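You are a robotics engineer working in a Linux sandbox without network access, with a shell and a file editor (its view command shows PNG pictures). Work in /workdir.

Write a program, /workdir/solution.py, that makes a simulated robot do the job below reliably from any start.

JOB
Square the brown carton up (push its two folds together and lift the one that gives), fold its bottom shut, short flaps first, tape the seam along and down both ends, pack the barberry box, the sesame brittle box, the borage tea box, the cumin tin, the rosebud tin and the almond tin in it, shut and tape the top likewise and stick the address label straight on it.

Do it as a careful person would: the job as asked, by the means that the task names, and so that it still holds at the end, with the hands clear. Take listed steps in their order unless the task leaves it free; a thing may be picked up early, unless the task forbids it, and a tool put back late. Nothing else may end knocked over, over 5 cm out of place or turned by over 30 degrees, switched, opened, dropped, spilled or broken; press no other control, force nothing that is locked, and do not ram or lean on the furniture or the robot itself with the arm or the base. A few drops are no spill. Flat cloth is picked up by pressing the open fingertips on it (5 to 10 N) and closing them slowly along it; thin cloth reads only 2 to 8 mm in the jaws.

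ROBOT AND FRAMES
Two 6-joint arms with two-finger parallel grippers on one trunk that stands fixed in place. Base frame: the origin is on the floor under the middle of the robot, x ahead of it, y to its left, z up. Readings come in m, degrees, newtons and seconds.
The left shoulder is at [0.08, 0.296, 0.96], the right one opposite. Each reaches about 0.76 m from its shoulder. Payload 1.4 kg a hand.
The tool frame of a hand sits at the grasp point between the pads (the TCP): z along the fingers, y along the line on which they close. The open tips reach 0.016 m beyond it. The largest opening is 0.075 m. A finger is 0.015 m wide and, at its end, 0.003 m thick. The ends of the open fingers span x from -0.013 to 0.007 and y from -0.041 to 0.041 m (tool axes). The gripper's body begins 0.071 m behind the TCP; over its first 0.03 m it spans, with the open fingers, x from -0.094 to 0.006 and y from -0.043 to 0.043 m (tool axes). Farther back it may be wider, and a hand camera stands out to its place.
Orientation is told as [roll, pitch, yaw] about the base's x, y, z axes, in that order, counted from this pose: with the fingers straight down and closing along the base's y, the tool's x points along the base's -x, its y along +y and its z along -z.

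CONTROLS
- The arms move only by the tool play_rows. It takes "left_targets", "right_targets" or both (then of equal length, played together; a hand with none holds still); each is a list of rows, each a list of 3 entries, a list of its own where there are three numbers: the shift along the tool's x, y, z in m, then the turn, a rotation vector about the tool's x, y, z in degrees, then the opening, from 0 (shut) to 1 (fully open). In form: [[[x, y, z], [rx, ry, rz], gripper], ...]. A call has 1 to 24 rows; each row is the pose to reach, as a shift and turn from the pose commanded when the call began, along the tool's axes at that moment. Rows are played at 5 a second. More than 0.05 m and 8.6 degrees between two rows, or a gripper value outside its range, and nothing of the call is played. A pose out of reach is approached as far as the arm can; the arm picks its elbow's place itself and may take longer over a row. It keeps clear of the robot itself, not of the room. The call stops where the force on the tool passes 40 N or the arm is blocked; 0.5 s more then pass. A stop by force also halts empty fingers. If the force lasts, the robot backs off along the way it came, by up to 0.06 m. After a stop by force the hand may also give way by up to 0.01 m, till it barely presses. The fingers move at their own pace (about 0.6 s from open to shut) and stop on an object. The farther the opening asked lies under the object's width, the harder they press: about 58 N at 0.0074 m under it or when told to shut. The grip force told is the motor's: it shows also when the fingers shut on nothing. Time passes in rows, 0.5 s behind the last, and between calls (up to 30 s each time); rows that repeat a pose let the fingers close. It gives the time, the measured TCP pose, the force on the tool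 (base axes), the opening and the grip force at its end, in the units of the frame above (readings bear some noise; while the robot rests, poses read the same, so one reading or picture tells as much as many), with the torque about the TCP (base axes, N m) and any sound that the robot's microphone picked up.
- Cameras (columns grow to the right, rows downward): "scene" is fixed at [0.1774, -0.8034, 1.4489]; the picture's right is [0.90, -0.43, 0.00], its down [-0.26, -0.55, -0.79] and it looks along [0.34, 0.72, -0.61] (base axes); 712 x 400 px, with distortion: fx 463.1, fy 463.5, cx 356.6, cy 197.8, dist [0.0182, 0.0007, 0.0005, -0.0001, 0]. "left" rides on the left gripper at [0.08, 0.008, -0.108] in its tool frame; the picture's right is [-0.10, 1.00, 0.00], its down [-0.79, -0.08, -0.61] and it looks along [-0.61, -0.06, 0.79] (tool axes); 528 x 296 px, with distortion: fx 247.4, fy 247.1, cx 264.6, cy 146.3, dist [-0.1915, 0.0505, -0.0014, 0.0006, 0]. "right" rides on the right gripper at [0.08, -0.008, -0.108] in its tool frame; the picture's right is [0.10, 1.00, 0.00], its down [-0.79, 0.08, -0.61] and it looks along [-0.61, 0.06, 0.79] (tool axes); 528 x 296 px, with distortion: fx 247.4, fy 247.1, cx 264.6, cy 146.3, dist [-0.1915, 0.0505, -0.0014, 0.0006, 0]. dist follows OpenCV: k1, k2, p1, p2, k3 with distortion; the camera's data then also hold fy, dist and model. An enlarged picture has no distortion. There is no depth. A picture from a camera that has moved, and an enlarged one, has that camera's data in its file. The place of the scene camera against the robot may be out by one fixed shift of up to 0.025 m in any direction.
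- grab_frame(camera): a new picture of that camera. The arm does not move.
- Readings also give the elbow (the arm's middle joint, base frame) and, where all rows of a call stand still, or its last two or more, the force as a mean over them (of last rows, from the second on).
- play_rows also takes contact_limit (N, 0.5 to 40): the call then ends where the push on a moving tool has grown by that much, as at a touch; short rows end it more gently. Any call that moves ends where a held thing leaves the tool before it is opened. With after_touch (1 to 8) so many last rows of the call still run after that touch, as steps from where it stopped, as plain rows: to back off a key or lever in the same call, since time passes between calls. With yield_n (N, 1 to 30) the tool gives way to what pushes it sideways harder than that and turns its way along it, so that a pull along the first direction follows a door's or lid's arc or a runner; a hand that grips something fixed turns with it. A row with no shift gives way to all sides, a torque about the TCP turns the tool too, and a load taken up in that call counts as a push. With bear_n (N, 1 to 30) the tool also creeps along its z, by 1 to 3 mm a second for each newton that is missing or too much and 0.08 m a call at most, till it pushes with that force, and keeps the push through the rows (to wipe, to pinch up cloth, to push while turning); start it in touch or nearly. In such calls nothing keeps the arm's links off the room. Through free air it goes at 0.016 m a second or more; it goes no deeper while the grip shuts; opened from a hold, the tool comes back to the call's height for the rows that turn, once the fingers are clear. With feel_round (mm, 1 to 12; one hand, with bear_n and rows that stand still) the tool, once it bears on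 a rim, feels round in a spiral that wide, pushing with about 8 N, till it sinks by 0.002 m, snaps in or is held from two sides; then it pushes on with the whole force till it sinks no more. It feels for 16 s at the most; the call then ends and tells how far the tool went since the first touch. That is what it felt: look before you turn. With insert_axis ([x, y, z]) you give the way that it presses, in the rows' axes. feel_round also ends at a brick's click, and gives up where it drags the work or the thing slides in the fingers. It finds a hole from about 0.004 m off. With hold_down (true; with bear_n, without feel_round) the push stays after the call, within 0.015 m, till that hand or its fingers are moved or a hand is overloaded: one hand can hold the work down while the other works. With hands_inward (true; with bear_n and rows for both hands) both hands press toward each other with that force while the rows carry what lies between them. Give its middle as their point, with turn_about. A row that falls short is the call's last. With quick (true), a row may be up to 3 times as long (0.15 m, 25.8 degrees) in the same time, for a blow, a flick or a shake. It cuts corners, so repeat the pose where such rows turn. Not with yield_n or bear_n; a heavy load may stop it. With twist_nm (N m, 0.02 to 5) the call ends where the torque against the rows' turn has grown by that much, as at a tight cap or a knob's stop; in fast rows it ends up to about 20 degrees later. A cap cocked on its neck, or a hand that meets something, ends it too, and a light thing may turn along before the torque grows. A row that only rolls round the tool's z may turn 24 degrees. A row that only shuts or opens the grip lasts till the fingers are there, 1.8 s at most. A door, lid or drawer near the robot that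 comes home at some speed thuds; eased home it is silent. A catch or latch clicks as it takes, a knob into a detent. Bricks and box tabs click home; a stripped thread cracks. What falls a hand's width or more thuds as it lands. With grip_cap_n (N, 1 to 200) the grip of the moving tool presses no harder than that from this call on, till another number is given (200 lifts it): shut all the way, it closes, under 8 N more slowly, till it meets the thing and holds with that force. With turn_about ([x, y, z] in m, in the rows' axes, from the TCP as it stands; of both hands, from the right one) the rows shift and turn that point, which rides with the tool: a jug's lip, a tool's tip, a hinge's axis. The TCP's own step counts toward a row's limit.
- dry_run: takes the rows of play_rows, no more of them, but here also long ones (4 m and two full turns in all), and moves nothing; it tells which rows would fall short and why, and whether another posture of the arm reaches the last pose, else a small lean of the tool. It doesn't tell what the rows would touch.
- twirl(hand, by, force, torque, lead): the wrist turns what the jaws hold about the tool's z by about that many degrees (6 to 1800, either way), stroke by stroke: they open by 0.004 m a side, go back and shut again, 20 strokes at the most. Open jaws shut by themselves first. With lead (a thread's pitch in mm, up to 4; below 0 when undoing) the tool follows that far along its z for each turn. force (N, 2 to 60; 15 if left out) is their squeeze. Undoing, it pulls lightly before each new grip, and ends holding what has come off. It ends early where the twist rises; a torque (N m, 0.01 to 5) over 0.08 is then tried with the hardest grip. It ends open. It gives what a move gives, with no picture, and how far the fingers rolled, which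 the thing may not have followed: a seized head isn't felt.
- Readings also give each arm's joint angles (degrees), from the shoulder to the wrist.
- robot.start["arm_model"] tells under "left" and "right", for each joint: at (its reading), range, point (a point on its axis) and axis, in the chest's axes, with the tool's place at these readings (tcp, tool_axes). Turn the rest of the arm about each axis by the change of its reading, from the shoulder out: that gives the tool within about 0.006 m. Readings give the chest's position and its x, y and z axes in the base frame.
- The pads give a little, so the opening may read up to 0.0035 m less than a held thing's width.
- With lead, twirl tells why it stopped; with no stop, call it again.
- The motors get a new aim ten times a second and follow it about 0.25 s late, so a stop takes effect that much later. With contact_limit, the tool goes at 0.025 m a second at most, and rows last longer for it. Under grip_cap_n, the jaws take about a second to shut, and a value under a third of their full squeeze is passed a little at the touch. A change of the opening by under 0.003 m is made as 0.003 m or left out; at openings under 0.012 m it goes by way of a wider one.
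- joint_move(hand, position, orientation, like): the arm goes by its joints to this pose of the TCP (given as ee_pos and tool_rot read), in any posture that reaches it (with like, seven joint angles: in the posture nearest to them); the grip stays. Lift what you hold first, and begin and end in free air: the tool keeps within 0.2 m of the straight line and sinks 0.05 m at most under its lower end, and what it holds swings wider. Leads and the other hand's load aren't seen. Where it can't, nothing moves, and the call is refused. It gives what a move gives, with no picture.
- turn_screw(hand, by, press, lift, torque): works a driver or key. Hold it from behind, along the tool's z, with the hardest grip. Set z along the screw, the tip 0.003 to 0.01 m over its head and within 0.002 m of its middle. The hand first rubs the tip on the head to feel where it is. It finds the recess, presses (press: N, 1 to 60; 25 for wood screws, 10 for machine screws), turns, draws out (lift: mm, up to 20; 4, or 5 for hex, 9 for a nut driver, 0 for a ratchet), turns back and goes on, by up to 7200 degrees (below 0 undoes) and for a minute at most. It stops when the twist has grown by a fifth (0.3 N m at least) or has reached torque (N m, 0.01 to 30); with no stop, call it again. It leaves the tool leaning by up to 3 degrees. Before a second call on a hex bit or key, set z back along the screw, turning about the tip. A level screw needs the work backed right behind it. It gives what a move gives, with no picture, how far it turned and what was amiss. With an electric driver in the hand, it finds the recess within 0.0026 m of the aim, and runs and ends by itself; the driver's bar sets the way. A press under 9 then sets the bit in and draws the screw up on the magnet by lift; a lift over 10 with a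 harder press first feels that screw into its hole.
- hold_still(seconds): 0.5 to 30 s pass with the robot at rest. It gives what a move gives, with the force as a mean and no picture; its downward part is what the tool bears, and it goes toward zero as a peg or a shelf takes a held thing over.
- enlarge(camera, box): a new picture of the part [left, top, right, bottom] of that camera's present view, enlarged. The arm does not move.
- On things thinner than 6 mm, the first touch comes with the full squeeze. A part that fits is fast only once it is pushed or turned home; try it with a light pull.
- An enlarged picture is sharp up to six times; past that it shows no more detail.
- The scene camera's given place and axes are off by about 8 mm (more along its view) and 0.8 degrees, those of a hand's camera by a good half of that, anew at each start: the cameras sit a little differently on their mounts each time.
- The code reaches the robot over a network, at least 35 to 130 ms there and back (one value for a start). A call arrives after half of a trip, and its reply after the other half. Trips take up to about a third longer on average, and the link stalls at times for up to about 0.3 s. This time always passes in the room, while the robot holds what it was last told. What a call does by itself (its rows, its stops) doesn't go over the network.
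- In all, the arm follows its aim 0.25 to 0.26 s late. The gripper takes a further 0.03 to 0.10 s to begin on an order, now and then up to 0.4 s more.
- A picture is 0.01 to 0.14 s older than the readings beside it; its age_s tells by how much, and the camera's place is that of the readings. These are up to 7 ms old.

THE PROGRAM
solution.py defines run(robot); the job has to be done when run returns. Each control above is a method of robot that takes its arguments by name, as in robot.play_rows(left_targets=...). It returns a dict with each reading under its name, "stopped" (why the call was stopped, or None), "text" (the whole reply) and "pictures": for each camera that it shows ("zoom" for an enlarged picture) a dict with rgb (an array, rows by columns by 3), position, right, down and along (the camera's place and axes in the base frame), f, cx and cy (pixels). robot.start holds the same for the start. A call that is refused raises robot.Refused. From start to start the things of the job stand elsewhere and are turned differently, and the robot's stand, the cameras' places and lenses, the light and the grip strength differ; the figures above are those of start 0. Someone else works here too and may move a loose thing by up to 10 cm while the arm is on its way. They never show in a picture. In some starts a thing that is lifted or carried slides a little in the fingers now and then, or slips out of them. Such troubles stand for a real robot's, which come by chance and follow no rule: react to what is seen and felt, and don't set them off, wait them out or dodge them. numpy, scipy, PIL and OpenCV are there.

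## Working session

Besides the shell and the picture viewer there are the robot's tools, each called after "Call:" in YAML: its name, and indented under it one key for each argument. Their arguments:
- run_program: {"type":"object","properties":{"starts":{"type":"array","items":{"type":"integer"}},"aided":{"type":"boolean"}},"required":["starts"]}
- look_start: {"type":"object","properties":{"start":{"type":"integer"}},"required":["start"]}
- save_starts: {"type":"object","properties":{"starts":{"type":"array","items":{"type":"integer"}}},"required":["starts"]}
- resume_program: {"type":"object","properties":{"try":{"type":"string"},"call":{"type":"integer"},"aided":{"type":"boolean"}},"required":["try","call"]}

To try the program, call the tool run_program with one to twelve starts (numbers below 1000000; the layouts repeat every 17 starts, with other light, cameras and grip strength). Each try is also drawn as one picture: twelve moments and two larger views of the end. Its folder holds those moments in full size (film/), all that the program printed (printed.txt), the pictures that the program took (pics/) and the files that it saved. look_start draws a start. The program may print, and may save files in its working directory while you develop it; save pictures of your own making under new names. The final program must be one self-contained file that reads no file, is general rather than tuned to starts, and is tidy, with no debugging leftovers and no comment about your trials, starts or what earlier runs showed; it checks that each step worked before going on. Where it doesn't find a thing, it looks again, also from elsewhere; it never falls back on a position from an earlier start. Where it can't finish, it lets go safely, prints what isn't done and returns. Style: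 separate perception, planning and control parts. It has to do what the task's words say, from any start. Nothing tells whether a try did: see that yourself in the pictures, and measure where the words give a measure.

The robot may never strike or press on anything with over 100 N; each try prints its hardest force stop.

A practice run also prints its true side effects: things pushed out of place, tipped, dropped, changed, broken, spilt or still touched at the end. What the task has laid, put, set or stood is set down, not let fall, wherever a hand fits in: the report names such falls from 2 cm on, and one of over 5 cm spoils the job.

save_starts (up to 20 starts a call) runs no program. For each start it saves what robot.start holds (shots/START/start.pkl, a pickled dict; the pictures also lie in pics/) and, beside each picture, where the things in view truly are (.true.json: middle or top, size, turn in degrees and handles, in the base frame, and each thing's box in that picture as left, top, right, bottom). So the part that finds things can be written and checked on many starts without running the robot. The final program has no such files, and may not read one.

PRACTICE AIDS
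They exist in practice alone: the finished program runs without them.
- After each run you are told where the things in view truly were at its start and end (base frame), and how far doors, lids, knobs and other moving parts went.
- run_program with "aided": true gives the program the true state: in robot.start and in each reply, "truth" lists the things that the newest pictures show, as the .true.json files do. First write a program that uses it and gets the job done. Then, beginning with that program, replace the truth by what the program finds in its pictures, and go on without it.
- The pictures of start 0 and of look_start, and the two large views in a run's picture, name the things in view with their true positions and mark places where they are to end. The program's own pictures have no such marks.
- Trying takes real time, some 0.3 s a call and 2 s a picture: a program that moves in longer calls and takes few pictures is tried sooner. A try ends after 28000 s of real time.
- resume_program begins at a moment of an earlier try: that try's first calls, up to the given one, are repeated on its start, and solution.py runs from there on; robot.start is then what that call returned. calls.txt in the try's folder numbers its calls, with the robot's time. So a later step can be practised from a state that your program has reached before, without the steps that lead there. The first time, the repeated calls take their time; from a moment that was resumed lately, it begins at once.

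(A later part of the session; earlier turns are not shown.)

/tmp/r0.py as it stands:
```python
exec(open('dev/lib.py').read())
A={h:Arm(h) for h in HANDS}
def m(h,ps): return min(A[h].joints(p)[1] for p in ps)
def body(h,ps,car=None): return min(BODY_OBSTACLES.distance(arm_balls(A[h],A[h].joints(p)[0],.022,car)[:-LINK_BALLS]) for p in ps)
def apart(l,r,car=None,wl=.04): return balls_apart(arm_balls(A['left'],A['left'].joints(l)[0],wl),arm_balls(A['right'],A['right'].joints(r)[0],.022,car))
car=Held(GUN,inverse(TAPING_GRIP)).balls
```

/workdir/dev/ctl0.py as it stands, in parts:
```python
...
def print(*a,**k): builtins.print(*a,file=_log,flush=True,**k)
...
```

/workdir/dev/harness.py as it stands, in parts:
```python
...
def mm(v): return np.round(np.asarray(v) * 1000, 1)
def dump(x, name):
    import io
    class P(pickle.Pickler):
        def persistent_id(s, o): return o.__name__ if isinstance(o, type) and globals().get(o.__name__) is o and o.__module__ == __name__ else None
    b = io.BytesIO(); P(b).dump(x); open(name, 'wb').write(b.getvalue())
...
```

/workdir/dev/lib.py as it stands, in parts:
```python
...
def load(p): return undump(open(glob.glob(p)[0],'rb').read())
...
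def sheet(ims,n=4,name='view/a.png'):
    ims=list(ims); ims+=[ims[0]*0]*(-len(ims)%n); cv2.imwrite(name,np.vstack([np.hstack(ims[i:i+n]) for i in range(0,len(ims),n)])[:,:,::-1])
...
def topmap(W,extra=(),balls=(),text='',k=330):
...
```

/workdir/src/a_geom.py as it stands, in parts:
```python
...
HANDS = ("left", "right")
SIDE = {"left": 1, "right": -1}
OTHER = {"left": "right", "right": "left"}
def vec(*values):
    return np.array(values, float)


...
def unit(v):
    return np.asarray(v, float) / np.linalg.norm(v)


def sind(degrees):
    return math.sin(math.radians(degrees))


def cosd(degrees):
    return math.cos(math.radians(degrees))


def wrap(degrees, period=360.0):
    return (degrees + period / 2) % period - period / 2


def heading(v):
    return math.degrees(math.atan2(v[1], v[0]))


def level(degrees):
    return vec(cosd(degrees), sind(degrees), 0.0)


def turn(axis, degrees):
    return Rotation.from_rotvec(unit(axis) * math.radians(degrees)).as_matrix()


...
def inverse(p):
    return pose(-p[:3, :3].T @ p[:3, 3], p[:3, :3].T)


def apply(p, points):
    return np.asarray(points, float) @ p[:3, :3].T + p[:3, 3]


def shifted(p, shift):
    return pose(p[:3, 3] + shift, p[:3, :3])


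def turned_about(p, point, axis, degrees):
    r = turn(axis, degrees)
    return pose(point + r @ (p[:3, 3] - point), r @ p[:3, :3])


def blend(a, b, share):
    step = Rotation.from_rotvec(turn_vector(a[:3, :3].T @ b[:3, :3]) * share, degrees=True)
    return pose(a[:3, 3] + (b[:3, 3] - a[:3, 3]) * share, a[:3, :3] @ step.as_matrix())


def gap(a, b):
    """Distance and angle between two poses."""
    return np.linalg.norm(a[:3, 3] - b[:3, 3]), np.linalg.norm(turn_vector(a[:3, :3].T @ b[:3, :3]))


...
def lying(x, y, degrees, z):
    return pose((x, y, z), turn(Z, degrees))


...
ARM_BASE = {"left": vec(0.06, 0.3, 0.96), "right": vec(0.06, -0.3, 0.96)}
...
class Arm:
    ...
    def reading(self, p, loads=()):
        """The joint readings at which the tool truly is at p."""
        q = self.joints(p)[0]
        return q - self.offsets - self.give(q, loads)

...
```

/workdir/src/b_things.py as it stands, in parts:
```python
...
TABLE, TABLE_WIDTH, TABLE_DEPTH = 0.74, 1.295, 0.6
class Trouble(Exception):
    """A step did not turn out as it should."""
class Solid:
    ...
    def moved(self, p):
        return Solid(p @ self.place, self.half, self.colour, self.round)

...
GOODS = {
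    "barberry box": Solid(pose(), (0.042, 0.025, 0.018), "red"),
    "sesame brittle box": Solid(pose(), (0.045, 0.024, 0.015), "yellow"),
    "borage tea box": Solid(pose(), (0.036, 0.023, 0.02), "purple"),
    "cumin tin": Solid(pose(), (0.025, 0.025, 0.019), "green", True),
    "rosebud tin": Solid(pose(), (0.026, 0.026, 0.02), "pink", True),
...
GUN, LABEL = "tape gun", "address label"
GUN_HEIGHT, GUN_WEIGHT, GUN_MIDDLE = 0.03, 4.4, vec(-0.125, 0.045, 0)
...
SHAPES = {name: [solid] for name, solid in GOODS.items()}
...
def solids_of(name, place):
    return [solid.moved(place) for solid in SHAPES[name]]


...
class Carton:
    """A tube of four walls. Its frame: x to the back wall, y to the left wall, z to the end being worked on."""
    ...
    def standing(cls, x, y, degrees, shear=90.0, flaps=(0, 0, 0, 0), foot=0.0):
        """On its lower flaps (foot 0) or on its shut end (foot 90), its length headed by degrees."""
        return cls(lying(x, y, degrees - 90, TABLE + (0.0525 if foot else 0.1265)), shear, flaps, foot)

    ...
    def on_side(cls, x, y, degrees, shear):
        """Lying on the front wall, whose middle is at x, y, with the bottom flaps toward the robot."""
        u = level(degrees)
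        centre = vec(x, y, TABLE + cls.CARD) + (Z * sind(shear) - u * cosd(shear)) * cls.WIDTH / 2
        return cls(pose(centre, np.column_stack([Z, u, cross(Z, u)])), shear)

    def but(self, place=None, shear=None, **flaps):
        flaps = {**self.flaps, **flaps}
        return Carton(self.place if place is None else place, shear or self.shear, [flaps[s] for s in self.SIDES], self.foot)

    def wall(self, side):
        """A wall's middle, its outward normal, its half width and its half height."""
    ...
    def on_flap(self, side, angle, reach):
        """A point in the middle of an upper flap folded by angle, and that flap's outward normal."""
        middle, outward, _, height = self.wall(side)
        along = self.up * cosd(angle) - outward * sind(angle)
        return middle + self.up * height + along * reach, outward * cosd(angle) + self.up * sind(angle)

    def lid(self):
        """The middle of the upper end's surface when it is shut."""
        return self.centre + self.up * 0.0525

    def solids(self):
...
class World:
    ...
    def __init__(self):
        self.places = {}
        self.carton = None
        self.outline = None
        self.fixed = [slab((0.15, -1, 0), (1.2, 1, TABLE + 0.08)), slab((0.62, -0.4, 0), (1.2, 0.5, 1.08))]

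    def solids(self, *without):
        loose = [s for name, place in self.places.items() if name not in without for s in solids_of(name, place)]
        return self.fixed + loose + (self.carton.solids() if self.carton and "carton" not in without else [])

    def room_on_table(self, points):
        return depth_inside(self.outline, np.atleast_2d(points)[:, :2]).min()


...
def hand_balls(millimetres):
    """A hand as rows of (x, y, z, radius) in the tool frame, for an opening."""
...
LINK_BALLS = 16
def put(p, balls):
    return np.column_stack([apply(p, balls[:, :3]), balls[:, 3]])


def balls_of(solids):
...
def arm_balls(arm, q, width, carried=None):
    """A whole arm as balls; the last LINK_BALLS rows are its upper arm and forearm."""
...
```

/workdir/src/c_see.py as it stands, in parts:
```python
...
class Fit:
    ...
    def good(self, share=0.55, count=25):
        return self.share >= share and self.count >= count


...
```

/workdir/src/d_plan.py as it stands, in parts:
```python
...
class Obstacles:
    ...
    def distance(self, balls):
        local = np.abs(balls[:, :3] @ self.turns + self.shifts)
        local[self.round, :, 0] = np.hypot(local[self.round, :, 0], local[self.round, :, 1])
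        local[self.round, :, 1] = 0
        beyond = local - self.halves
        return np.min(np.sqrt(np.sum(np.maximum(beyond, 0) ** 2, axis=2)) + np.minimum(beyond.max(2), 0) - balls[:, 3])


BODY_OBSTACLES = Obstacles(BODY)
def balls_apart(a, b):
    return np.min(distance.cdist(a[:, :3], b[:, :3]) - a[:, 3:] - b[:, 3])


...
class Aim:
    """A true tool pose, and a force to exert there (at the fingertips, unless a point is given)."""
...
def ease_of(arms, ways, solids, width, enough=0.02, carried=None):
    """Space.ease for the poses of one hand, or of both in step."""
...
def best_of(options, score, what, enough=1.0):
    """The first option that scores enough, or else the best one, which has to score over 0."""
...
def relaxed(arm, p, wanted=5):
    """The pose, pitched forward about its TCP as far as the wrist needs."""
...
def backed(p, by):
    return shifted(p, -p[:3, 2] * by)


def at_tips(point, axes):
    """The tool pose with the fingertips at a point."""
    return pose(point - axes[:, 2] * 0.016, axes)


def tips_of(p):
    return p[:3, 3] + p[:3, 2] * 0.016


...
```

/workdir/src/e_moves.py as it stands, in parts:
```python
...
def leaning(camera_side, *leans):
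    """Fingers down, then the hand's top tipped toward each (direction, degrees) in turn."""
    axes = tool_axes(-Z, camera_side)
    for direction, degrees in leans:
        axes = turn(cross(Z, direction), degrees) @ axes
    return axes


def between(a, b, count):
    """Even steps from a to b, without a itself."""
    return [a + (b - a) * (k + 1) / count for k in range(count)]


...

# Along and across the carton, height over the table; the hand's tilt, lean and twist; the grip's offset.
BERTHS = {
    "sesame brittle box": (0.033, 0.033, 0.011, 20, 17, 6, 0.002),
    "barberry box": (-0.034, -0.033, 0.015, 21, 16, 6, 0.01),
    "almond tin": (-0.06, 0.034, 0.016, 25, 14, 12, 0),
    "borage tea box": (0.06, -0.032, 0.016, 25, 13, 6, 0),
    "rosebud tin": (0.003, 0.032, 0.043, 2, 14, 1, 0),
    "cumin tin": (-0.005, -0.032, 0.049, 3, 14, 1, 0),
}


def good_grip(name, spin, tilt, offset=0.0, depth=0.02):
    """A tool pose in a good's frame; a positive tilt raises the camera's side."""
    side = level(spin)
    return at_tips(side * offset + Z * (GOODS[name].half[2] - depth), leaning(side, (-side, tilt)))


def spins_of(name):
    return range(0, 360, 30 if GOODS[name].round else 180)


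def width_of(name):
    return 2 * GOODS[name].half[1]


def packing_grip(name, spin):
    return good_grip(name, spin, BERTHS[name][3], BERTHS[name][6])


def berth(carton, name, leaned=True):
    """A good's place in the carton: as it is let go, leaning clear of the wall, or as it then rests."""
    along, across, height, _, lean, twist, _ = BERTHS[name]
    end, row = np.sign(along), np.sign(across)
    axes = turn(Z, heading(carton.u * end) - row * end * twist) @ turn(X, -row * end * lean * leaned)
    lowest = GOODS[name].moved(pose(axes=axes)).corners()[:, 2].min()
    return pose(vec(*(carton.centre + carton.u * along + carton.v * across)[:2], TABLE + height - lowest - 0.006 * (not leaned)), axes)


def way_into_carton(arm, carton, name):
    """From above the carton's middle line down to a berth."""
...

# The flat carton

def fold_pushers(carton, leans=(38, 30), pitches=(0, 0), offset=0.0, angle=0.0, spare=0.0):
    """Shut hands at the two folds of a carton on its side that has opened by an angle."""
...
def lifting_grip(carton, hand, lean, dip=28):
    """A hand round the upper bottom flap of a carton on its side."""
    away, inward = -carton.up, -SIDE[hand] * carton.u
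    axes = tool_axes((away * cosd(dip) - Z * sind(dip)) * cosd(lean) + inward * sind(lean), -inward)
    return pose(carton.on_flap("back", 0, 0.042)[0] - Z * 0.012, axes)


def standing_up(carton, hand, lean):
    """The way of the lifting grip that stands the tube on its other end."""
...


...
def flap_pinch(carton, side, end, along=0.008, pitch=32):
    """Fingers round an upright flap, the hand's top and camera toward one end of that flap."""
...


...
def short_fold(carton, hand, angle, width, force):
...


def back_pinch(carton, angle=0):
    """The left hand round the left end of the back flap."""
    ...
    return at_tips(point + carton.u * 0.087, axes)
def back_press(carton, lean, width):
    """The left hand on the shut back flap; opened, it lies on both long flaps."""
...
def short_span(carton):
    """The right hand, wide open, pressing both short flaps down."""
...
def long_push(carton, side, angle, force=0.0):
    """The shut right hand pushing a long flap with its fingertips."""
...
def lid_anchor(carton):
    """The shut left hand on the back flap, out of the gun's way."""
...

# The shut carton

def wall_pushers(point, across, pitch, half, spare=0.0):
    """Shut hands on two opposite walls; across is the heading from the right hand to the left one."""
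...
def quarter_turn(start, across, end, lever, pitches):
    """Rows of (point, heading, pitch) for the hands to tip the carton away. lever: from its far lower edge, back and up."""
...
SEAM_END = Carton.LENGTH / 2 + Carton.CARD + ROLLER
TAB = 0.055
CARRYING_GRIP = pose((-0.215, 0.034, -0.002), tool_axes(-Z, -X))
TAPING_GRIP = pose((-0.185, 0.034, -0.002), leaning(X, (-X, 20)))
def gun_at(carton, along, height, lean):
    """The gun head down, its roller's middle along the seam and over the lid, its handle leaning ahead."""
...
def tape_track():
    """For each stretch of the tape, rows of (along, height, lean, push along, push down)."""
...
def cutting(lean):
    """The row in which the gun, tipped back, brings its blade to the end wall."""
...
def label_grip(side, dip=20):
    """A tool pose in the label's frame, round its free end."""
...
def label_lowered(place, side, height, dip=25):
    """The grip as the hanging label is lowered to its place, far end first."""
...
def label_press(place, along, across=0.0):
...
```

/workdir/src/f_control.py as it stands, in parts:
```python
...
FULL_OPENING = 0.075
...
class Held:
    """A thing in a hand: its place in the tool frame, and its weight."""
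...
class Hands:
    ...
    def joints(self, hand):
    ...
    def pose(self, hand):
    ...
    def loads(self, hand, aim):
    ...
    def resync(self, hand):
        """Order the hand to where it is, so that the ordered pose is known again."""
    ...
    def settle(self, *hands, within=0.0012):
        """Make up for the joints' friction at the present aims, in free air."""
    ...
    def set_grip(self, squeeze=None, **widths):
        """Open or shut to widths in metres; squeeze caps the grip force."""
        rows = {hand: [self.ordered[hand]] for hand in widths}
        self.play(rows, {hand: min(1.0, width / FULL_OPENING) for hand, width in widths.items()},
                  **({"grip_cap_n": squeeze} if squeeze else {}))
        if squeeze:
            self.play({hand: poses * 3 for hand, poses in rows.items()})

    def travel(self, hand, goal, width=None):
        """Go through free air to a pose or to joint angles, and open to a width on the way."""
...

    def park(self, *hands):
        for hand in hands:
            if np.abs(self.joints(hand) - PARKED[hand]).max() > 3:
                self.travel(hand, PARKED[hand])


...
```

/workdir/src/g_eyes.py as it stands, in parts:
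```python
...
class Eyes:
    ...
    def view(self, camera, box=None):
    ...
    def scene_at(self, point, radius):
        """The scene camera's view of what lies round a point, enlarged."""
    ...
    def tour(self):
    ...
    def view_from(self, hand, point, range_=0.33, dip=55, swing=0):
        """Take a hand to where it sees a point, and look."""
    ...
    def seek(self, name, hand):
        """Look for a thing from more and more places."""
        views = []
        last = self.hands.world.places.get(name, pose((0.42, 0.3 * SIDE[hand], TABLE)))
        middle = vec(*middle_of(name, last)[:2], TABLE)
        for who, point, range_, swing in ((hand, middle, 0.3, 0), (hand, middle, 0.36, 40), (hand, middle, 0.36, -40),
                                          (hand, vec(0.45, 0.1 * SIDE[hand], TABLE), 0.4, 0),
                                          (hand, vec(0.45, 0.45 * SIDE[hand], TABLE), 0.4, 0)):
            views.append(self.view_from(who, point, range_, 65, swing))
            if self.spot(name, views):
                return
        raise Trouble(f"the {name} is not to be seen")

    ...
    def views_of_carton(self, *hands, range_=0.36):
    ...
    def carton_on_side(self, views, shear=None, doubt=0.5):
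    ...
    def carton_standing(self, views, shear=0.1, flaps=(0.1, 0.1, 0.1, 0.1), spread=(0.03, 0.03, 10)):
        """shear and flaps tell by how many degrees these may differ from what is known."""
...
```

```bash
cd /workdir; cat > /tmp/pk2.py <<'E'
exec(open('/tmp/r0.py').read())
arm=A['left']; DEP=.017
IB={n:balls_of([s]) for n,s in GOODS.items()}
def setup(h):
    global C,walls,OW
    C=Carton.standing(.42,.08,h,foot=90); walls=[s for k,s in enumerate(C.solids()) if k%3!=2]; OW=Obstacles(walls)
def ev(plan,show=False):
  prev=[]; c=0
  for k,(name,u,v,z,tilt,lean,tw,off) in enumerate(plan):
    if k==2: prev=[p.moved(turned_about(pose(),C.centre,Z,180)) for p in prev]
    BERTHS[name]=(u,v,z,tilt,lean,tw,off)
    P=berth(C,name); T=P@good_grip(name,0,tilt,off,DEP); q,mg=arm.joints(T)
    b=arm_balls(arm,q,0.001*round(width_of(name)*1000+5)); it=put(P,IB[name])
    ds=[OW.distance(b[:-21]),OW.distance(b[-21:]),OW.distance(it),OW.distance(b+(0,0,.03,0))]
    if prev: O=Obstacles(prev); ds+=[O.distance(b)+.004]+([O.distance(it)] if z<.03 else [])
    c+=sum(np.exp(-np.array(ds)/.003))+lean*.002+max(0,tilt-22)*.004+np.exp(-mg/5)
    if show: print((name,u,v,z,tilt,lean,tw,off),'tipz',round(tips_of(T)[2],3),'m',round(mg),mm(ds))
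    prev.append(GOODS[name].moved(berth(C,name,False)))
  return c
for h in(50,65,80):
  setup(h)
  plan=[["sesame brittle box",.033,.035,.014,18,19,6,.0],["almond tin",-.06,.036,.014,22,17,10,0],["barberry box",.034,.035,.014,18,19,6,.004],["borage tea box",-.06,.035,.014,22,17,6,0],["rosebud tin",-.003,-.03,.044,2,14,1,0],["cumin tin",.005,.032,.05,3,14,1,0]]
  best=ev(plan); ul=[(.026,.035),(-.07,-.05),(.026,.034),(-.066,-.05),(-.006,-.001),(.003,.008)]; zl=[.015,.015,.015,.015,.045,.051]
  for it in range(9):
    for k,r in enumerate(plan):
      for j,st,lo,hi in ((1,.001,*ul[k]),(2,.001,-.042,.042),(3,.001,0,zl[k]),(4,1,0,30),(5,1,5,20),(6,2,-10,20),(7,.002,-.01*(not GOODS[r[0]].round),.02*(not GOODS[r[0]].round))):
        for s in (st,-st):
          old=r[j]; r[j]=round(min(hi,max(lo,old+s)),4)
          if r[j]==old: continue
          c=ev(plan)
          if c<best: best=c; break
          r[j]=old
  print(h,best); ev(plan,True)
E
time python3 /tmp/pk2.py
```

```text
50 1.1185493063483658
('sesame brittle box', 0.035, 0.032, 0.012, 18, 20, 6, -0.008) tipz 0.772 m 23 [12.8 11.8 10.8 14.4]
('almond tin', -0.057, 0.032, 0.013, 26, 18, 10, 0.0) tipz 0.783 m 35 [ 8.6  8.4 11.3 13.8 25.  17.9]
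('barberry box', 0.034, 0.032, 0.015, 19, 20, 4, 0.0) tipz 0.781 m 24 [12.  13.6 10.5 13.5  8.7  9.6]
('borage tea box', -0.057, 0.032, 0.015, 23, 20, 6, -0.006) tipz 0.784 m 39 [ 7.6 10.1 10.9 18.5  8.3  8.9]
('rosebud tin', -0.001, -0.031, 0.043, 0, 14, 1, 0.0) tipz 0.812 m 15 [10.4 14.5 13.9 10.4 24.4]
('cumin tin', 0.003, 0.033, 0.051, 2, 18, 1, 0.0) tipz 0.819 m 25 [13.4 57.8 12.4 13.6  9.8]
65 1.2022338652881541
('sesame brittle box', 0.032, 0.033, 0.013, 18, 20, 6, 0.0) tipz 0.773 m 38 [ 7.9  7.   9.8 13.7]
('almond tin', -0.059, 0.033, 0.015, 27, 18, 10, 0.0) tipz 0.785 m 18 [10.7 11.1 10.3 12.8 24.2 16.9]
('barberry box', 0.034, 0.032, 0.015, 19, 20, 4, 0.002) tipz 0.781 m 40 [10.1  9.5 10.5 13.3  7.9 10.2]
('borage tea box', -0.059, 0.031, 0.015, 23, 18, 6, -0.01) tipz 0.784 m 23 [10.4  9.9 12.3 18.4  7.8 10.7]
('rosebud tin', -0.001, -0.029, 0.044, 1, 14, 1, 0.0) tipz 0.813 m 16 [12.4 14.8 15.9 12.4 24.8]
('cumin tin', 0.003, 0.033, 0.051, 3, 18, 1, 0.0) tipz 0.819 m 40 [13.1 57.3 12.4 13.6  8.1]
80 4.1213058152582756
('sesame brittle box', 0.034, 0.034, 0.015, 17, 20, 10, 0.0) tipz 0.775 m 48 [ 0.4  0.   5.9 12.6]
('almond tin', -0.054, 0.032, 0.014, 26, 20, 6, 0.0) tipz 0.785 m 7 [11.5 14.3 11.  11.5 18.9 13.2]
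('barberry box', 0.034, 0.034, 0.015, 17, 18, 8, 0.002) tipz 0.781 m 50 [ 2.8  2.4  6.1 13.   7.7  8.9]
('borage tea box', -0.058, 0.031, 0.015, 22, 20, 2, -0.01) tipz 0.784 m 12 [10.5 16.6 14.3 12.8  8.2 11.3]
('rosebud tin', -0.001, -0.031, 0.044, 1, 15, 5, 0.0) tipz 0.813 m 17 [11.5 14.  13.8 11.5 25. ]
('cumin tin', 0.003, 0.032, 0.051, 3, 17, 1, 0.0) tipz 0.818 m 51 [13.1 57.4 13.5 13.3  9.1]
real	0m7.160s
user	0m7.302s
sys	0m0.048s
```

```bash
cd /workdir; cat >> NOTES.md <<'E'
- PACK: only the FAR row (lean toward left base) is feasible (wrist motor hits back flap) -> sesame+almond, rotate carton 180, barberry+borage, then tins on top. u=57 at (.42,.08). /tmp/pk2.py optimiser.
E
python3 - <<'E'
s=open('src/e_moves.py').read()
a=s.index('# Along and across'); b=s.index('def spins_of')
s=s[:a]+'''# Along and across the carton, height over the table; the hand's tilt, lean and twist; the grip's offset.
# The wrist clears the flaps only over the far row, so the carton is turned half round after the first two.
BERTHS = {
    "sesame brittle box": (0.034, 0.032, 0.013, 18, 20, 6, -0.004),
    "almond tin": (-0.058, 0.032, 0.014, 26, 18, 10, 0),
    "barberry box": (0.034, 0.032, 0.015, 19, 20, 4, 0),
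    "borage tea box": (-0.058, 0.032, 0.015, 23, 19, 6, -0.008),
    "rosebud tin": (-0.004, -0.03, 0.043, 1, 14, 1, 0),
    "cumin tin": (0.005, 0.033, 0.049, 2, 16, 1, 0),
}


def good_grip(name, spin, tilt, offset=0.0, depth=0.022):
    """A tool pose in a good's frame; a positive tilt raises the camera's side."""
    side = level(spin)
    return at_tips(side * offset + Z * (GOODS[name].half[2] - depth), leaning(side, (-side, tilt)))


'''+s[b:]
s=s.replace("BERTHS[name][3], BERTHS[name][6])","BERTHS[name][3], BERTHS[name][6], 0.017)")
s=s.replace('''def berth(carton''','''def fetching_grips(name):
    """Pairs of a grip and the tool pose to close in, handiest first. A good turns to fit the jaws as they close."""
    options = []
    for spin, tilt, lean, twist in itertools.product(spins_of(name), (0, -18, 18, -35, 30), (0, 18, -18), (0, 18, -18)):
        if not (GOODS[name].round and (lean or twist)):
            grip = good_grip(name, spin, tilt)
            askew = turned_about(turned_about(grip, tips_of(grip), level(spin), lean), tips_of(grip), Z, twist)
            options.append((abs(tilt) + 2 * abs(lean) + 2 * abs(twist), grip, askew))
    return [option[1:] for option in sorted(options, key=lambda option: option[0])]


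def berth(carton''')
s=s.replace('''# The flat carton
''','''# The carton's places for each piece of work: x, y and the heading of its length.
SHORT_SPOT, LONG_SPOT, PACKING_SPOT, LABEL_SPOT = (0.43, 0.0, 95), (0.455, 0.0, 150), (0.42, 0.08, 57), (0.45, 0.07, 195)


def carton_way(carton, x, y, degrees, count, shear=None):
    """The carton at even steps from where it stands to another place."""
    now = vec(*carton.centre[:2], heading(carton.u), carton.shear)
    goal = vec(x, y, degrees, shear or carton.shear)
    return [Carton.standing(*values, carton.flaps.values(), carton.foot) for values in [now, *between(now, goal, count)]]


# The flat carton
''')
s=s.replace('''# The shut carton
''','''def carrying_pinches():
    """Ways for one hand to lead the open carton by a flap: hand, flap, end and pitch."""
    return [(hand, side, end, pitch) for pitch in (15, 30, 0) for side in Carton.SIDES[::-1] for hand in HANDS for end in (1, -1)]


# The shut carton
''')
open('src/e_moves.py','w').write(s)

s=open('src/f_control.py').read()
s=s.replace('''    def park(self''','''    def arrive(self, width, step=0.02, **ways):
        """Travel to the first of some poses, go straight on through the others, and settle."""
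        for hand, way in ways.items():
            self.travel(hand, way[0], width)
        self.move(step, **{hand: way[1:] for hand, way in ways.items()})
        self.settle(*ways)

    def take_hold(self, what, thickness, squeeze, *hands):
        self.set_grip(squeeze, **dict.fromkeys(hands, 0))
        self.check_hold(what, thickness, *hands)

    def check_hold(self, what, thickness, *hands):
        if any(abs(self.width(hand) - thickness) > min(0.005, thickness * 0.6) for hand in hands):
            raise Trouble(f"the {what} is not in the fingers")

    def park(self''')
open('src/f_control.py','w').write(s)

s=open('src/b_things.py').read()
s=s.replace('''        self.places = {}
        self.carton = None
''','''        self.places, self.packed, self.gun_home = {}, [], None
        self.carton = None
''')
open('src/b_things.py','w').write(s)
E
cat > src/h_work.py <<'E'


# ======================================================================================
# The job, piece by piece
# ======================================================================================

class Work:
    """What all pieces of the job share."""

    def __init__(self, hands, eyes):
        self.hands, self.eyes, self.world = hands, eyes, hands.world

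    def ease(self, ways, width, *without, enough=0.02, carried=None):
        """How comfortably the hands take their poses among the things on the table."""
        return ease_of(self.hands.arms, ways, self.world.solids(*without)[1:], width, enough, carried)

    def way_in(self, hand, p, by=0.075):
        return way_in(self.hands.arms[hand], p, by)

    def pick(self, name, plan, width, opening, squeeze, weight):
        """Take a loose thing. plan() gives the hand, the grip, and the pose to close in, both in the thing's frame."""
        hands, places = self.hands, self.world.places
        for _ in range(4):
            hand, grip, closing = plan()
            planned = places[name]
            hands.travel(hand, self.way_in(hand, planned @ closing)[0], opening)
            if not self.eyes.spot(name, [self.eyes.view(hand)]):
                self.eyes.seek(name, hand)
            elif gap(planned @ closing, places[name] @ closing)[0] < 0.012:
                break
        else:
            raise Trouble(f"the {name} does not stay in place")
        way = self.way_in(hand, places[name] @ closing)
        hands.move(**{hand: way})
        hands.settle(hand)
        hands.take_hold(name, width, squeeze, hand)
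        hands.held[hand] = Held(name, inverse(grip), weight, GUN_MIDDLE * (name == GUN))
        lifted = shifted(places.pop(name) @ grip, Z * 0.02)
        hands.move(**{hand: [lifted, self.way_in(hand, lifted, 0.055)[0]]})
        hands.check_hold(name, width, hand)
        return hand

    def put(self, hand, place, width, opening):
        """Set what a hand holds down on the table."""
        hands, held = self.hands, self.hands.held[hand]
        way = self.way_in(hand, place @ inverse(held.place))
        hands.arrive(None, **{hand: way[:2] + [shifted(way[2], Z * 0.006)]})
        hands.check_hold(held.name, width, hand)
        hands.held[hand], self.world.places[held.name] = None, place
        hands.move(0.006, **{hand: Aim(way[2], -Z * 0.5)})
        hands.set_grip(**{hand: opening})
        hands.move(**{hand: way[::-1]})


class Goods(Work):
    """The boxes and tins."""

    SQUEEZE, WEIGHT = 14, 0.7

    def clear(self):
        """Set the goods that are in the way, or hard to get at, where they can be packed from."""
        world, flat = self.world, Flat(self.hands, self.eyes)
        reserved = np.vstack([flat.swept(), self.work_room()])
        pending = [name for name in GOODS if name in world.places and (
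            Obstacles(solids_of(name, world.places[name])).distance(reserved) < 0.015 or not self.packable(name, world.places[name], True))]
        while pending:
            name = best_of(pending, lambda name: self.plan_fetch(name, reserved)[0], "the goods", 0.6)
            self.fetch(name, reserved)
            pending.remove(name)

    @staticmethod
    def work_room():
        spots = (SHORT_SPOT, LONG_SPOT, PACKING_SPOT)
        return np.array([(x, y, TABLE + 0.02, 0.155) for x, y, _ in spots])

    def opening(self, name):
        return min(FULL_OPENING, width_of(name) + 0.022)

    def grip_ease(self, name, hand, p, alone=False):
        without = list(GOODS) if alone else [name]
        return self.ease({hand: self.way_in(hand, p)}, self.opening(name), *without, "carton", enough=0.012)

    def packing_spin(self, name, place, alone=False):
        """The ease of the best packing grip on a good at a place, and that grip's spin."""
        return max((self.grip_ease(name, "left", place @ packing_grip(name, spin), alone), spin) for spin in spins_of(name))

    def packable(self, name, place, alone=False):
        return self.packing_spin(name, place, alone)[0] > 0.5

    def free_places(self, name, reserved):
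        """Places on the table's left part, the roomiest and handiest first."""
        world = self.world
        others = Obstacles(world.solids(name)[1:])
        options = []
        for x, y in itertools.product(np.arange(0.24, 0.6, 0.025), np.arange(0.2, 0.7, 0.025)):
            point = vec(x, y, TABLE + GOODS[name].half[2])
            ball, radial = np.r_[point, GOODS[name].half[0]][None], point - ARM_BASE["left"]
            room = min(balls_apart(ball, reserved) * 3 - 0.045, others.distance(ball), world.room_on_table(point) * 2 - 0.07)
            if room > 0.02:
                cost = abs(np.linalg.norm(radial[:2]) - 0.38) * 0.2 - min(room, 0.055)
                options += [(cost + abs(skew) * 0.0003, lying(x, y, heading(radial) + 90 + skew, point[2])) for skew in (0, 25, -25)]
        return [place for _, place in sorted(options, key=lambda option: option[0])]

    def plan_fetch(self, name, reserved):
        """Ease, hand, grip, closing pose and new place for moving a good."""
        place, targets, best = self.world.places[name], self.free_places(name, reserved)[:45], (0, None, None, None, None)
        targets = list(itertools.islice((t for t in targets if self.packable(name, t)), 8))
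        for (grip, closing), hand in itertools.product(fetching_grips(name), HANDS):
            first = self.grip_ease(name, hand, place @ closing)
            for target, spin in itertools.product(targets if first > best[0] else (), spins_of(name)):
                turned = target @ pose(axes=turn(Z, spin))
                ease = min(first, self.grip_ease(name, hand, turned @ grip))
                if ease > best[0]:
                    best = ease, hand, grip, closing, turned
                if ease == first:
                    break
            if best[0] > 0.7:
                break
        return best

    def fetch(self, name, reserved):
        plans = []

        def plan():
            plans.append(best_of([self.plan_fetch(name, reserved)], lambda found: found[0], f"the {name}"))
            return plans[-1][1:4]

        hand = self.pick(name, plan, width_of(name), self.opening(name), self.SQUEEZE, self.WEIGHT)
        log('fetch', name, hand, plans[-1][0], plans[-1][4][:2, 3], self.hands.width(hand))  #D
        self.put(hand, plans[-1][4], width_of(name), self.opening(name))

    def pack(self, name):
        world, hands = self.world, self.hands
        self.eyes.seek(name, "left")
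        if not self.packable(name, world.places[name]):
            self.fetch(name, self.work_room())

        def plan():
            ease, spin = self.packing_spin(name, world.places[name])
            if ease <= 0:
                raise Trouble(f"there is no room to take the {name}")
            return "left", packing_grip(name, spin), packing_grip(name, spin)

        self.pick(name, plan, width_of(name), self.opening(name), self.SQUEEZE, self.WEIGHT)
        arm = hands.arms["left"]
        hands.travel("left", way_into_carton(arm, world.carton, name)[0])
        way = way_into_carton(arm, world.carton, name)
        hands.move(left=way[1])
        hands.settle("left")
        hands.move(left=way[2:])
        hands.check_hold(name, width_of(name), "left")
        log('packed', name, mm(hands.lag('left')), hands.width('left'))  #D
        hands.set_grip(left=width_of(name) + 0.006)
        hands.held["left"] = None
        world.packed.append(name)
        hands.move(left=way[::-1])


class Flat(Work):
    """From the flat carton to a tube that stands."""

    def look(self, shear=None, doubt=0.5):
        eyes = self.eyes
        eyes.carton_on_side(eyes.views_of_carton(*HANDS) + [eyes.scene_at(self.world.carton.centre, 0.2)], shear, doubt)

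    def plan_lift(self, carton, without):
        """The ease, hand and lean for standing a squared carton up."""
        def ease(hand, lean):
            grip = lifting_grip(carton, hand, lean)
            way = [shifted(grip, carton.up * 0.04 + Z * 0.012), grip] + standing_up(carton, hand, lean)
            return self.ease({hand: way}, FULL_OPENING, "carton", *without, enough=0.01) - abs(lean - 30) * 0.005

        return max((ease(hand, lean) - 0.05 * (hand == "left"), hand, lean) for hand in HANDS for lean in (30, 40, 50))

    def spot(self):
        """Where the flat carton is to be squared."""
        now = self.world.carton
        x, y = now.wall("front")[0][:2]

        def ease(carton):
            poses = [fold_pushers(carton, angle=angle, spare=spare) for angle, spare in ((0, 0.02), (50, 0), (105, 0))]
            pushing = self.ease({hand: [p[hand] for p in poses] for hand in HANDS}, 0, "carton", *GOODS, enough=0.012)
            return min(pushing, self.plan_lift(carton.but(shear=53), GOODS)[0] + 0.3) if pushing > 0 else pushing

        places = sorted(itertools.product((0.44, 0.46), np.arange(0, 0.27, 0.02)), key=lambda p: math.hypot(p[0] - x, p[1] - y))
        options = [now] * bool(0.43 < x < 0.47 and abs(heading(now.u) - 90) < 8) + [Carton.on_side(*p, 90, 2) for p in places]
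        return best_of(options, ease, "squaring the carton", 0.8)

    @staticmethod
    def sliding(start, goal):
        """Steps of the flat carton: first to its left, then round and on."""
        a, b = (vec(*c.wall("front")[0][:2], heading(c.u)) for c in (start, goal))
        aside = vec(a[0], max(a[1], b[1]), a[2])
        return [Carton.on_side(*values, 2) for values in (a, *between(a, aside, 2), *between(aside, b, 4))]

    def swept(self):
        """Balls that fill the room which the flat carton and the left hand will need."""
        steps = self.sliding(self.world.carton, self.spot())
        hand = [put(fold_pushers(c, spare=0.02)["left"], hand_balls(0)) for c in (steps[0], steps[-1])]
        return np.vstack([balls_of(c.solids()) for c in steps[::2]] + hand)

    def pushing_plan(self, steps):
        """The fold_pushers' settings for as many of the steps as can be made in one go."""
        styles = sorted(itertools.product((38, 25, 12), (0, 20, -15, 35)), key=lambda style: abs(style[0] - 38) + abs(style[1]))
        for count in range(len(steps), 1, -1):
            def ease(hand, offset, lean, pitch):
                poses = [fold_pushers(c, (lean, lean), (pitch, pitch), offset, spare=0.012)[hand] for c in steps[:count]]
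                return self.ease({hand: poses}, 0, "carton", enough=0.012) - (abs(lean - 38) + abs(pitch)) * 0.004

            plans = [(offset, [max((ease(hand, offset, *style), *style) for style in styles) for hand in HANDS])
                     for offset in (0, 0.04, -0.04, 0.075, -0.075, 0.11, -0.11)]
            offset, (left, right) = max(plans, key=lambda plan: min(plan[1])[0] - abs(plan[0]))
            if min(left, right)[0] > 0.15:
                return steps[:count], ((left[1], right[1]), (left[2], right[2]), offset)
        raise Trouble("there is no room for the hands at the carton's folds")

    def reach_folds(self, *style):
        """Bring the fingertips to the folds, and tell by how much higher than thought they find the table."""
        hands = self.hands
        near = fold_pushers(self.world.carton, *style, spare=0.013)
        hands.arrive(0, **{hand: self.way_in(hand, near[hand], 0.06) for hand in HANDS})
        hands.move(0.005, **{hand: Aim(shifted(p, Z * (TABLE + 0.001 - tips_of(p)[2])), -Z * 4) for hand, p in near.items()})
        rise = {hand: Z * np.clip(-hands.lag(hand)[2], -0.008, 0.008) for hand in HANDS}
        hands.move(0.005, **{hand: shifted(near[hand], rise[hand]) for hand in HANDS})
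        hands.settle(*HANDS, within=0.0008)
        log('rise', mm([r[2] for r in rise.values()]), [mm(hands.lag(h)) for h in HANDS])  #D
        return rise

    def slide(self):
        hands = self.hands
        for _ in range(5):
            self.look()
            goal = self.spot()
            if gap(goal.place, self.world.carton.place)[0] < 0.012 and gap(goal.place, self.world.carton.place)[1] < 6:
                return
            steps, style = self.pushing_plan(self.sliding(self.world.carton, goal))
            log('slide', len(steps), style, goal.wall('front')[0])  #D
            rise = self.reach_folds(*style)

            def aims(carton, force, spare=0.0):
                return {hand: Aim(shifted(p, rise[hand]), -SIDE[hand] * carton.u * force)
                        for hand, p in fold_pushers(carton, *style, spare=spare).items()}

            hands.move(0.006, **aims(steps[0], 5))
            hands.move(0.012, **{hand: [aims(c, 5)[hand] for c in steps] for hand in HANDS})
            hands.move(0.008, **aims(steps[-1], 0, 0.012))
            self.world.carton = steps[-1]
            hands.move(**{hand: self.way_in(hand, hands.aims[hand].pose, 0.06)[0] for hand in HANDS})
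        raise Trouble("the carton does not slide into place")

    def square(self):
        """Push the folds together, lift the right one, and lead it over beyond square."""
        self.slide()
        hands, carton = self.hands, self.world.carton
        rise = self.reach_folds()

        def push(angle, force, step=0.005):
            poses = fold_pushers(carton, angle=angle)
            line = unit(tips_of(poses["right"]) - tips_of(poses["left"])) if angle > 45 else Z * 0.06 - carton.u
            hands.move(step, left=Aim(shifted(poses["left"], rise["left"]), force * (vec(*line[:2], -0.06) if angle <= 45 else -carton.u * 0.75 - Z * 0.25)),
                       right=Aim(shifted(poses["right"], rise["right"]), force * (vec(*-line[:2], 0.06) if angle <= 45 else -line)))
            span = np.linalg.norm(tips_of(hands.pose("left")) - tips_of(hands.pose("right")))
            log('push', angle, force, mm(span), mm(hands.lag('left')), mm(hands.lag('right')))  #D
            return span

        flat = push(0, 6)
        for angle, force in ((8, 6), (8, 12), (9, 17), (13, 18)):
            push(angle, force)
        for force in (15, 20, 24, 28):
            if push(20, force) < flat - 0.004:
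                break
        push(30, 8)
        if push(45, 5) > flat - 0.015:
            push(0, 5, 0.01)
            raise Trouble("the carton does not open")
        for angle in (55, 66, 77, 88, 97, 104):
            push(angle, 4, 0.009)
        left, right = (hands.aims[hand].pose for hand in HANDS)
        hands.move(0.008, left=left, right=shifted(right, (Z - carton.u) * 0.03))
        self.world.carton = Carton.on_side(*carton.wall("front")[0][:2], heading(carton.u), 55)
        hands.move(left=self.way_in("left", left)[0], right=relaxed(hands.arms["right"], shifted(right, Z * 0.03 - carton.u * 0.13)))
        self.look(doubt=15)
        if self.world.carton.shear < 35:
            raise Trouble("the carton fell flat again")

    def stand_up(self):
        """Lift the tube by its upper bottom flap, until it stands bottom up."""
        hands, carton = self.hands, self.world.carton
        _, hand, lean = self.plan_lift(carton, ())
        hands.park(OTHER[hand])
        grip = lifting_grip(carton, hand, lean)
        hands.arrive(FULL_OPENING, **{hand: [shifted(grip, carton.up * 0.055 + Z * 0.02), shifted(grip, carton.up * 0.02 + Z * 0.006), grip]})
        hands.move(0.005, {hand: 0}, {"grip_cap_n": 25}, **{hand: shifted(grip, Z * 0.012)})
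        hands.take_hold("flap", FLAP_READING, 25, hand)
        way = standing_up(carton, hand, lean)
        hands.move(0.012, **{hand: way})
        hands.check_hold("flap", FLAP_READING, hand)
        centre = way[-1][:3, 3] + carton.up * 0.075 * sind(carton.shear) + carton.u * 0.075 * cosd(carton.shear)
        self.world.carton = Carton.standing(*centre[:2], heading(carton.u), carton.shear)
        hands.set_grip(**{hand: 0.04})
        hands.move(**{hand: self.way_in(hand, way[-1], 0.065)[1::-1]})
E
cat > src/i_work.py <<'E'


FLAP_READING, HANDLE_READING = 0.003, 0.022


class Flaps(Work):
    """The open end of the standing carton."""

    def look(self, shear=0.1, flaps=(0.1, 0.1, 0.1, 0.1)):
        eyes = self.eyes
        eyes.carton_standing(eyes.views_of_carton(*HANDS) + [eyes.scene_at(self.world.carton.centre, 0.18)], shear, flaps)

    def glance(self, shear=0.1, flaps=(0.1, 0.1, 0.1, 0.1)):
        """Fit the carton without moving the hands."""
        eyes = self.eyes
        views = [eyes.view(hand) for hand in HANDS] + [eyes.scene_at(self.world.carton.centre, 0.18)]
        eyes.carton_standing(views, shear, flaps, (0.01, 0.01, 4))

    def lead(self, x, y, degrees):
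        """Lead the carton to a place by one of its flaps, taking hold anew as often as needed."""
        hands, world = self.hands, self.world
        for _ in range(5):
            degrees = heading(world.carton.u) + wrap(degrees - heading(world.carton.u))
            if math.dist((x, y), world.carton.centre[:2]) < 0.02 and abs(degrees - heading(world.carton.u)) < 7:
                return
            steps = carton_way(world.carton, x, y, degrees, 12)

            def poses(pinch, count):
                hand, side, end, pitch = pinch
                way = [flap_pinch(c, side, end, 0, pitch) for c in steps[:count]]
                return self.way_in(hand, way[0], 0.06) + way[1:]

            def progress(pinch):
                eases = (self.ease({pinch[0]: [p]}, 0.04, "carton") > 0.3 for p in poses(pinch, 13))
                return (sum(1 for _ in itertools.takewhile(bool, eases)) - 3) / 12

            pinch = best_of(carrying_pinches(), progress, "leading the carton")
            hand, count = pinch[0], 1 + round(progress(pinch) * 12)
            way = poses(pinch, count)
            log('lead', pinch, count)  #D
            hands.park(OTHER[hand])
            hands.arrive(0.04, **{hand: way[:3]})
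            hands.take_hold("flap", FLAP_READING, 40, hand)
            hands.move(0.012, **{hand: [Aim(p, Z * 1.2) for p in way[2:]] + way[-1:]})
            hands.settle(hand, within=0.003)
            world.carton = steps[count - 1]
            hands.set_grip(**{hand: 0.03})
            hands.move(**{hand: self.way_in(hand, way[-1], 0.06)[1::-1]})
            self.look(3 * (not world.carton.foot) + 0.1, (3, 3, 3, 3))
        raise Trouble("the carton does not come into place")

    def pinches(self, carton):
        return {hand: flap_pinch(carton, hand, -1) for hand in HANDS}

    def hold_square(self):
        """Take both short flaps, bring the carton to its place, and pull it square."""
        hands, world = self.hands, self.world
        self.look(12 * (not world.carton.foot) + 0.1, (4, 4, 4, 4))
        if self.ease({hand: self.way_in(hand, p) for hand, p in self.pinches(world.carton).items()}, 0.045, "carton") < 0.3:
            self.lead(*SHORT_SPOT)
        hands.arrive(0.045, **{hand: self.way_in(hand, p) for hand, p in self.pinches(world.carton).items()})
        hands.take_hold("flap", FLAP_READING, 25, *HANDS)
        steps = carton_way(world.carton, *SHORT_SPOT, 8, 90)
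        hands.move(0.012, **{hand: [Aim(self.pinches(c)[hand], Z * 1.5) for c in steps] + [self.pinches(steps[-1])[hand]] for hand in HANDS})
        world.carton, pull = steps[-1], 0.0
        for _ in range(5):
            self.glance(4 * (not world.carton.foot) + 0.1)
            log('shear', world.carton.shear, world.carton.centre, heading(world.carton.u))  #D
            if abs(world.carton.shear - 90) < 1:
                return
            pull += (90 - world.carton.shear) * 0.0018
            hands.move(0.005, **{hand: shifted(p, SIDE[hand] * steps[-1].v * pull) for hand, p in self.pinches(steps[-1]).items()})
        raise Trouble("the carton does not come square")

    def fold_short(self, hand):
        """With the other hand holding the carton, fold a short flap in, well beyond flat."""
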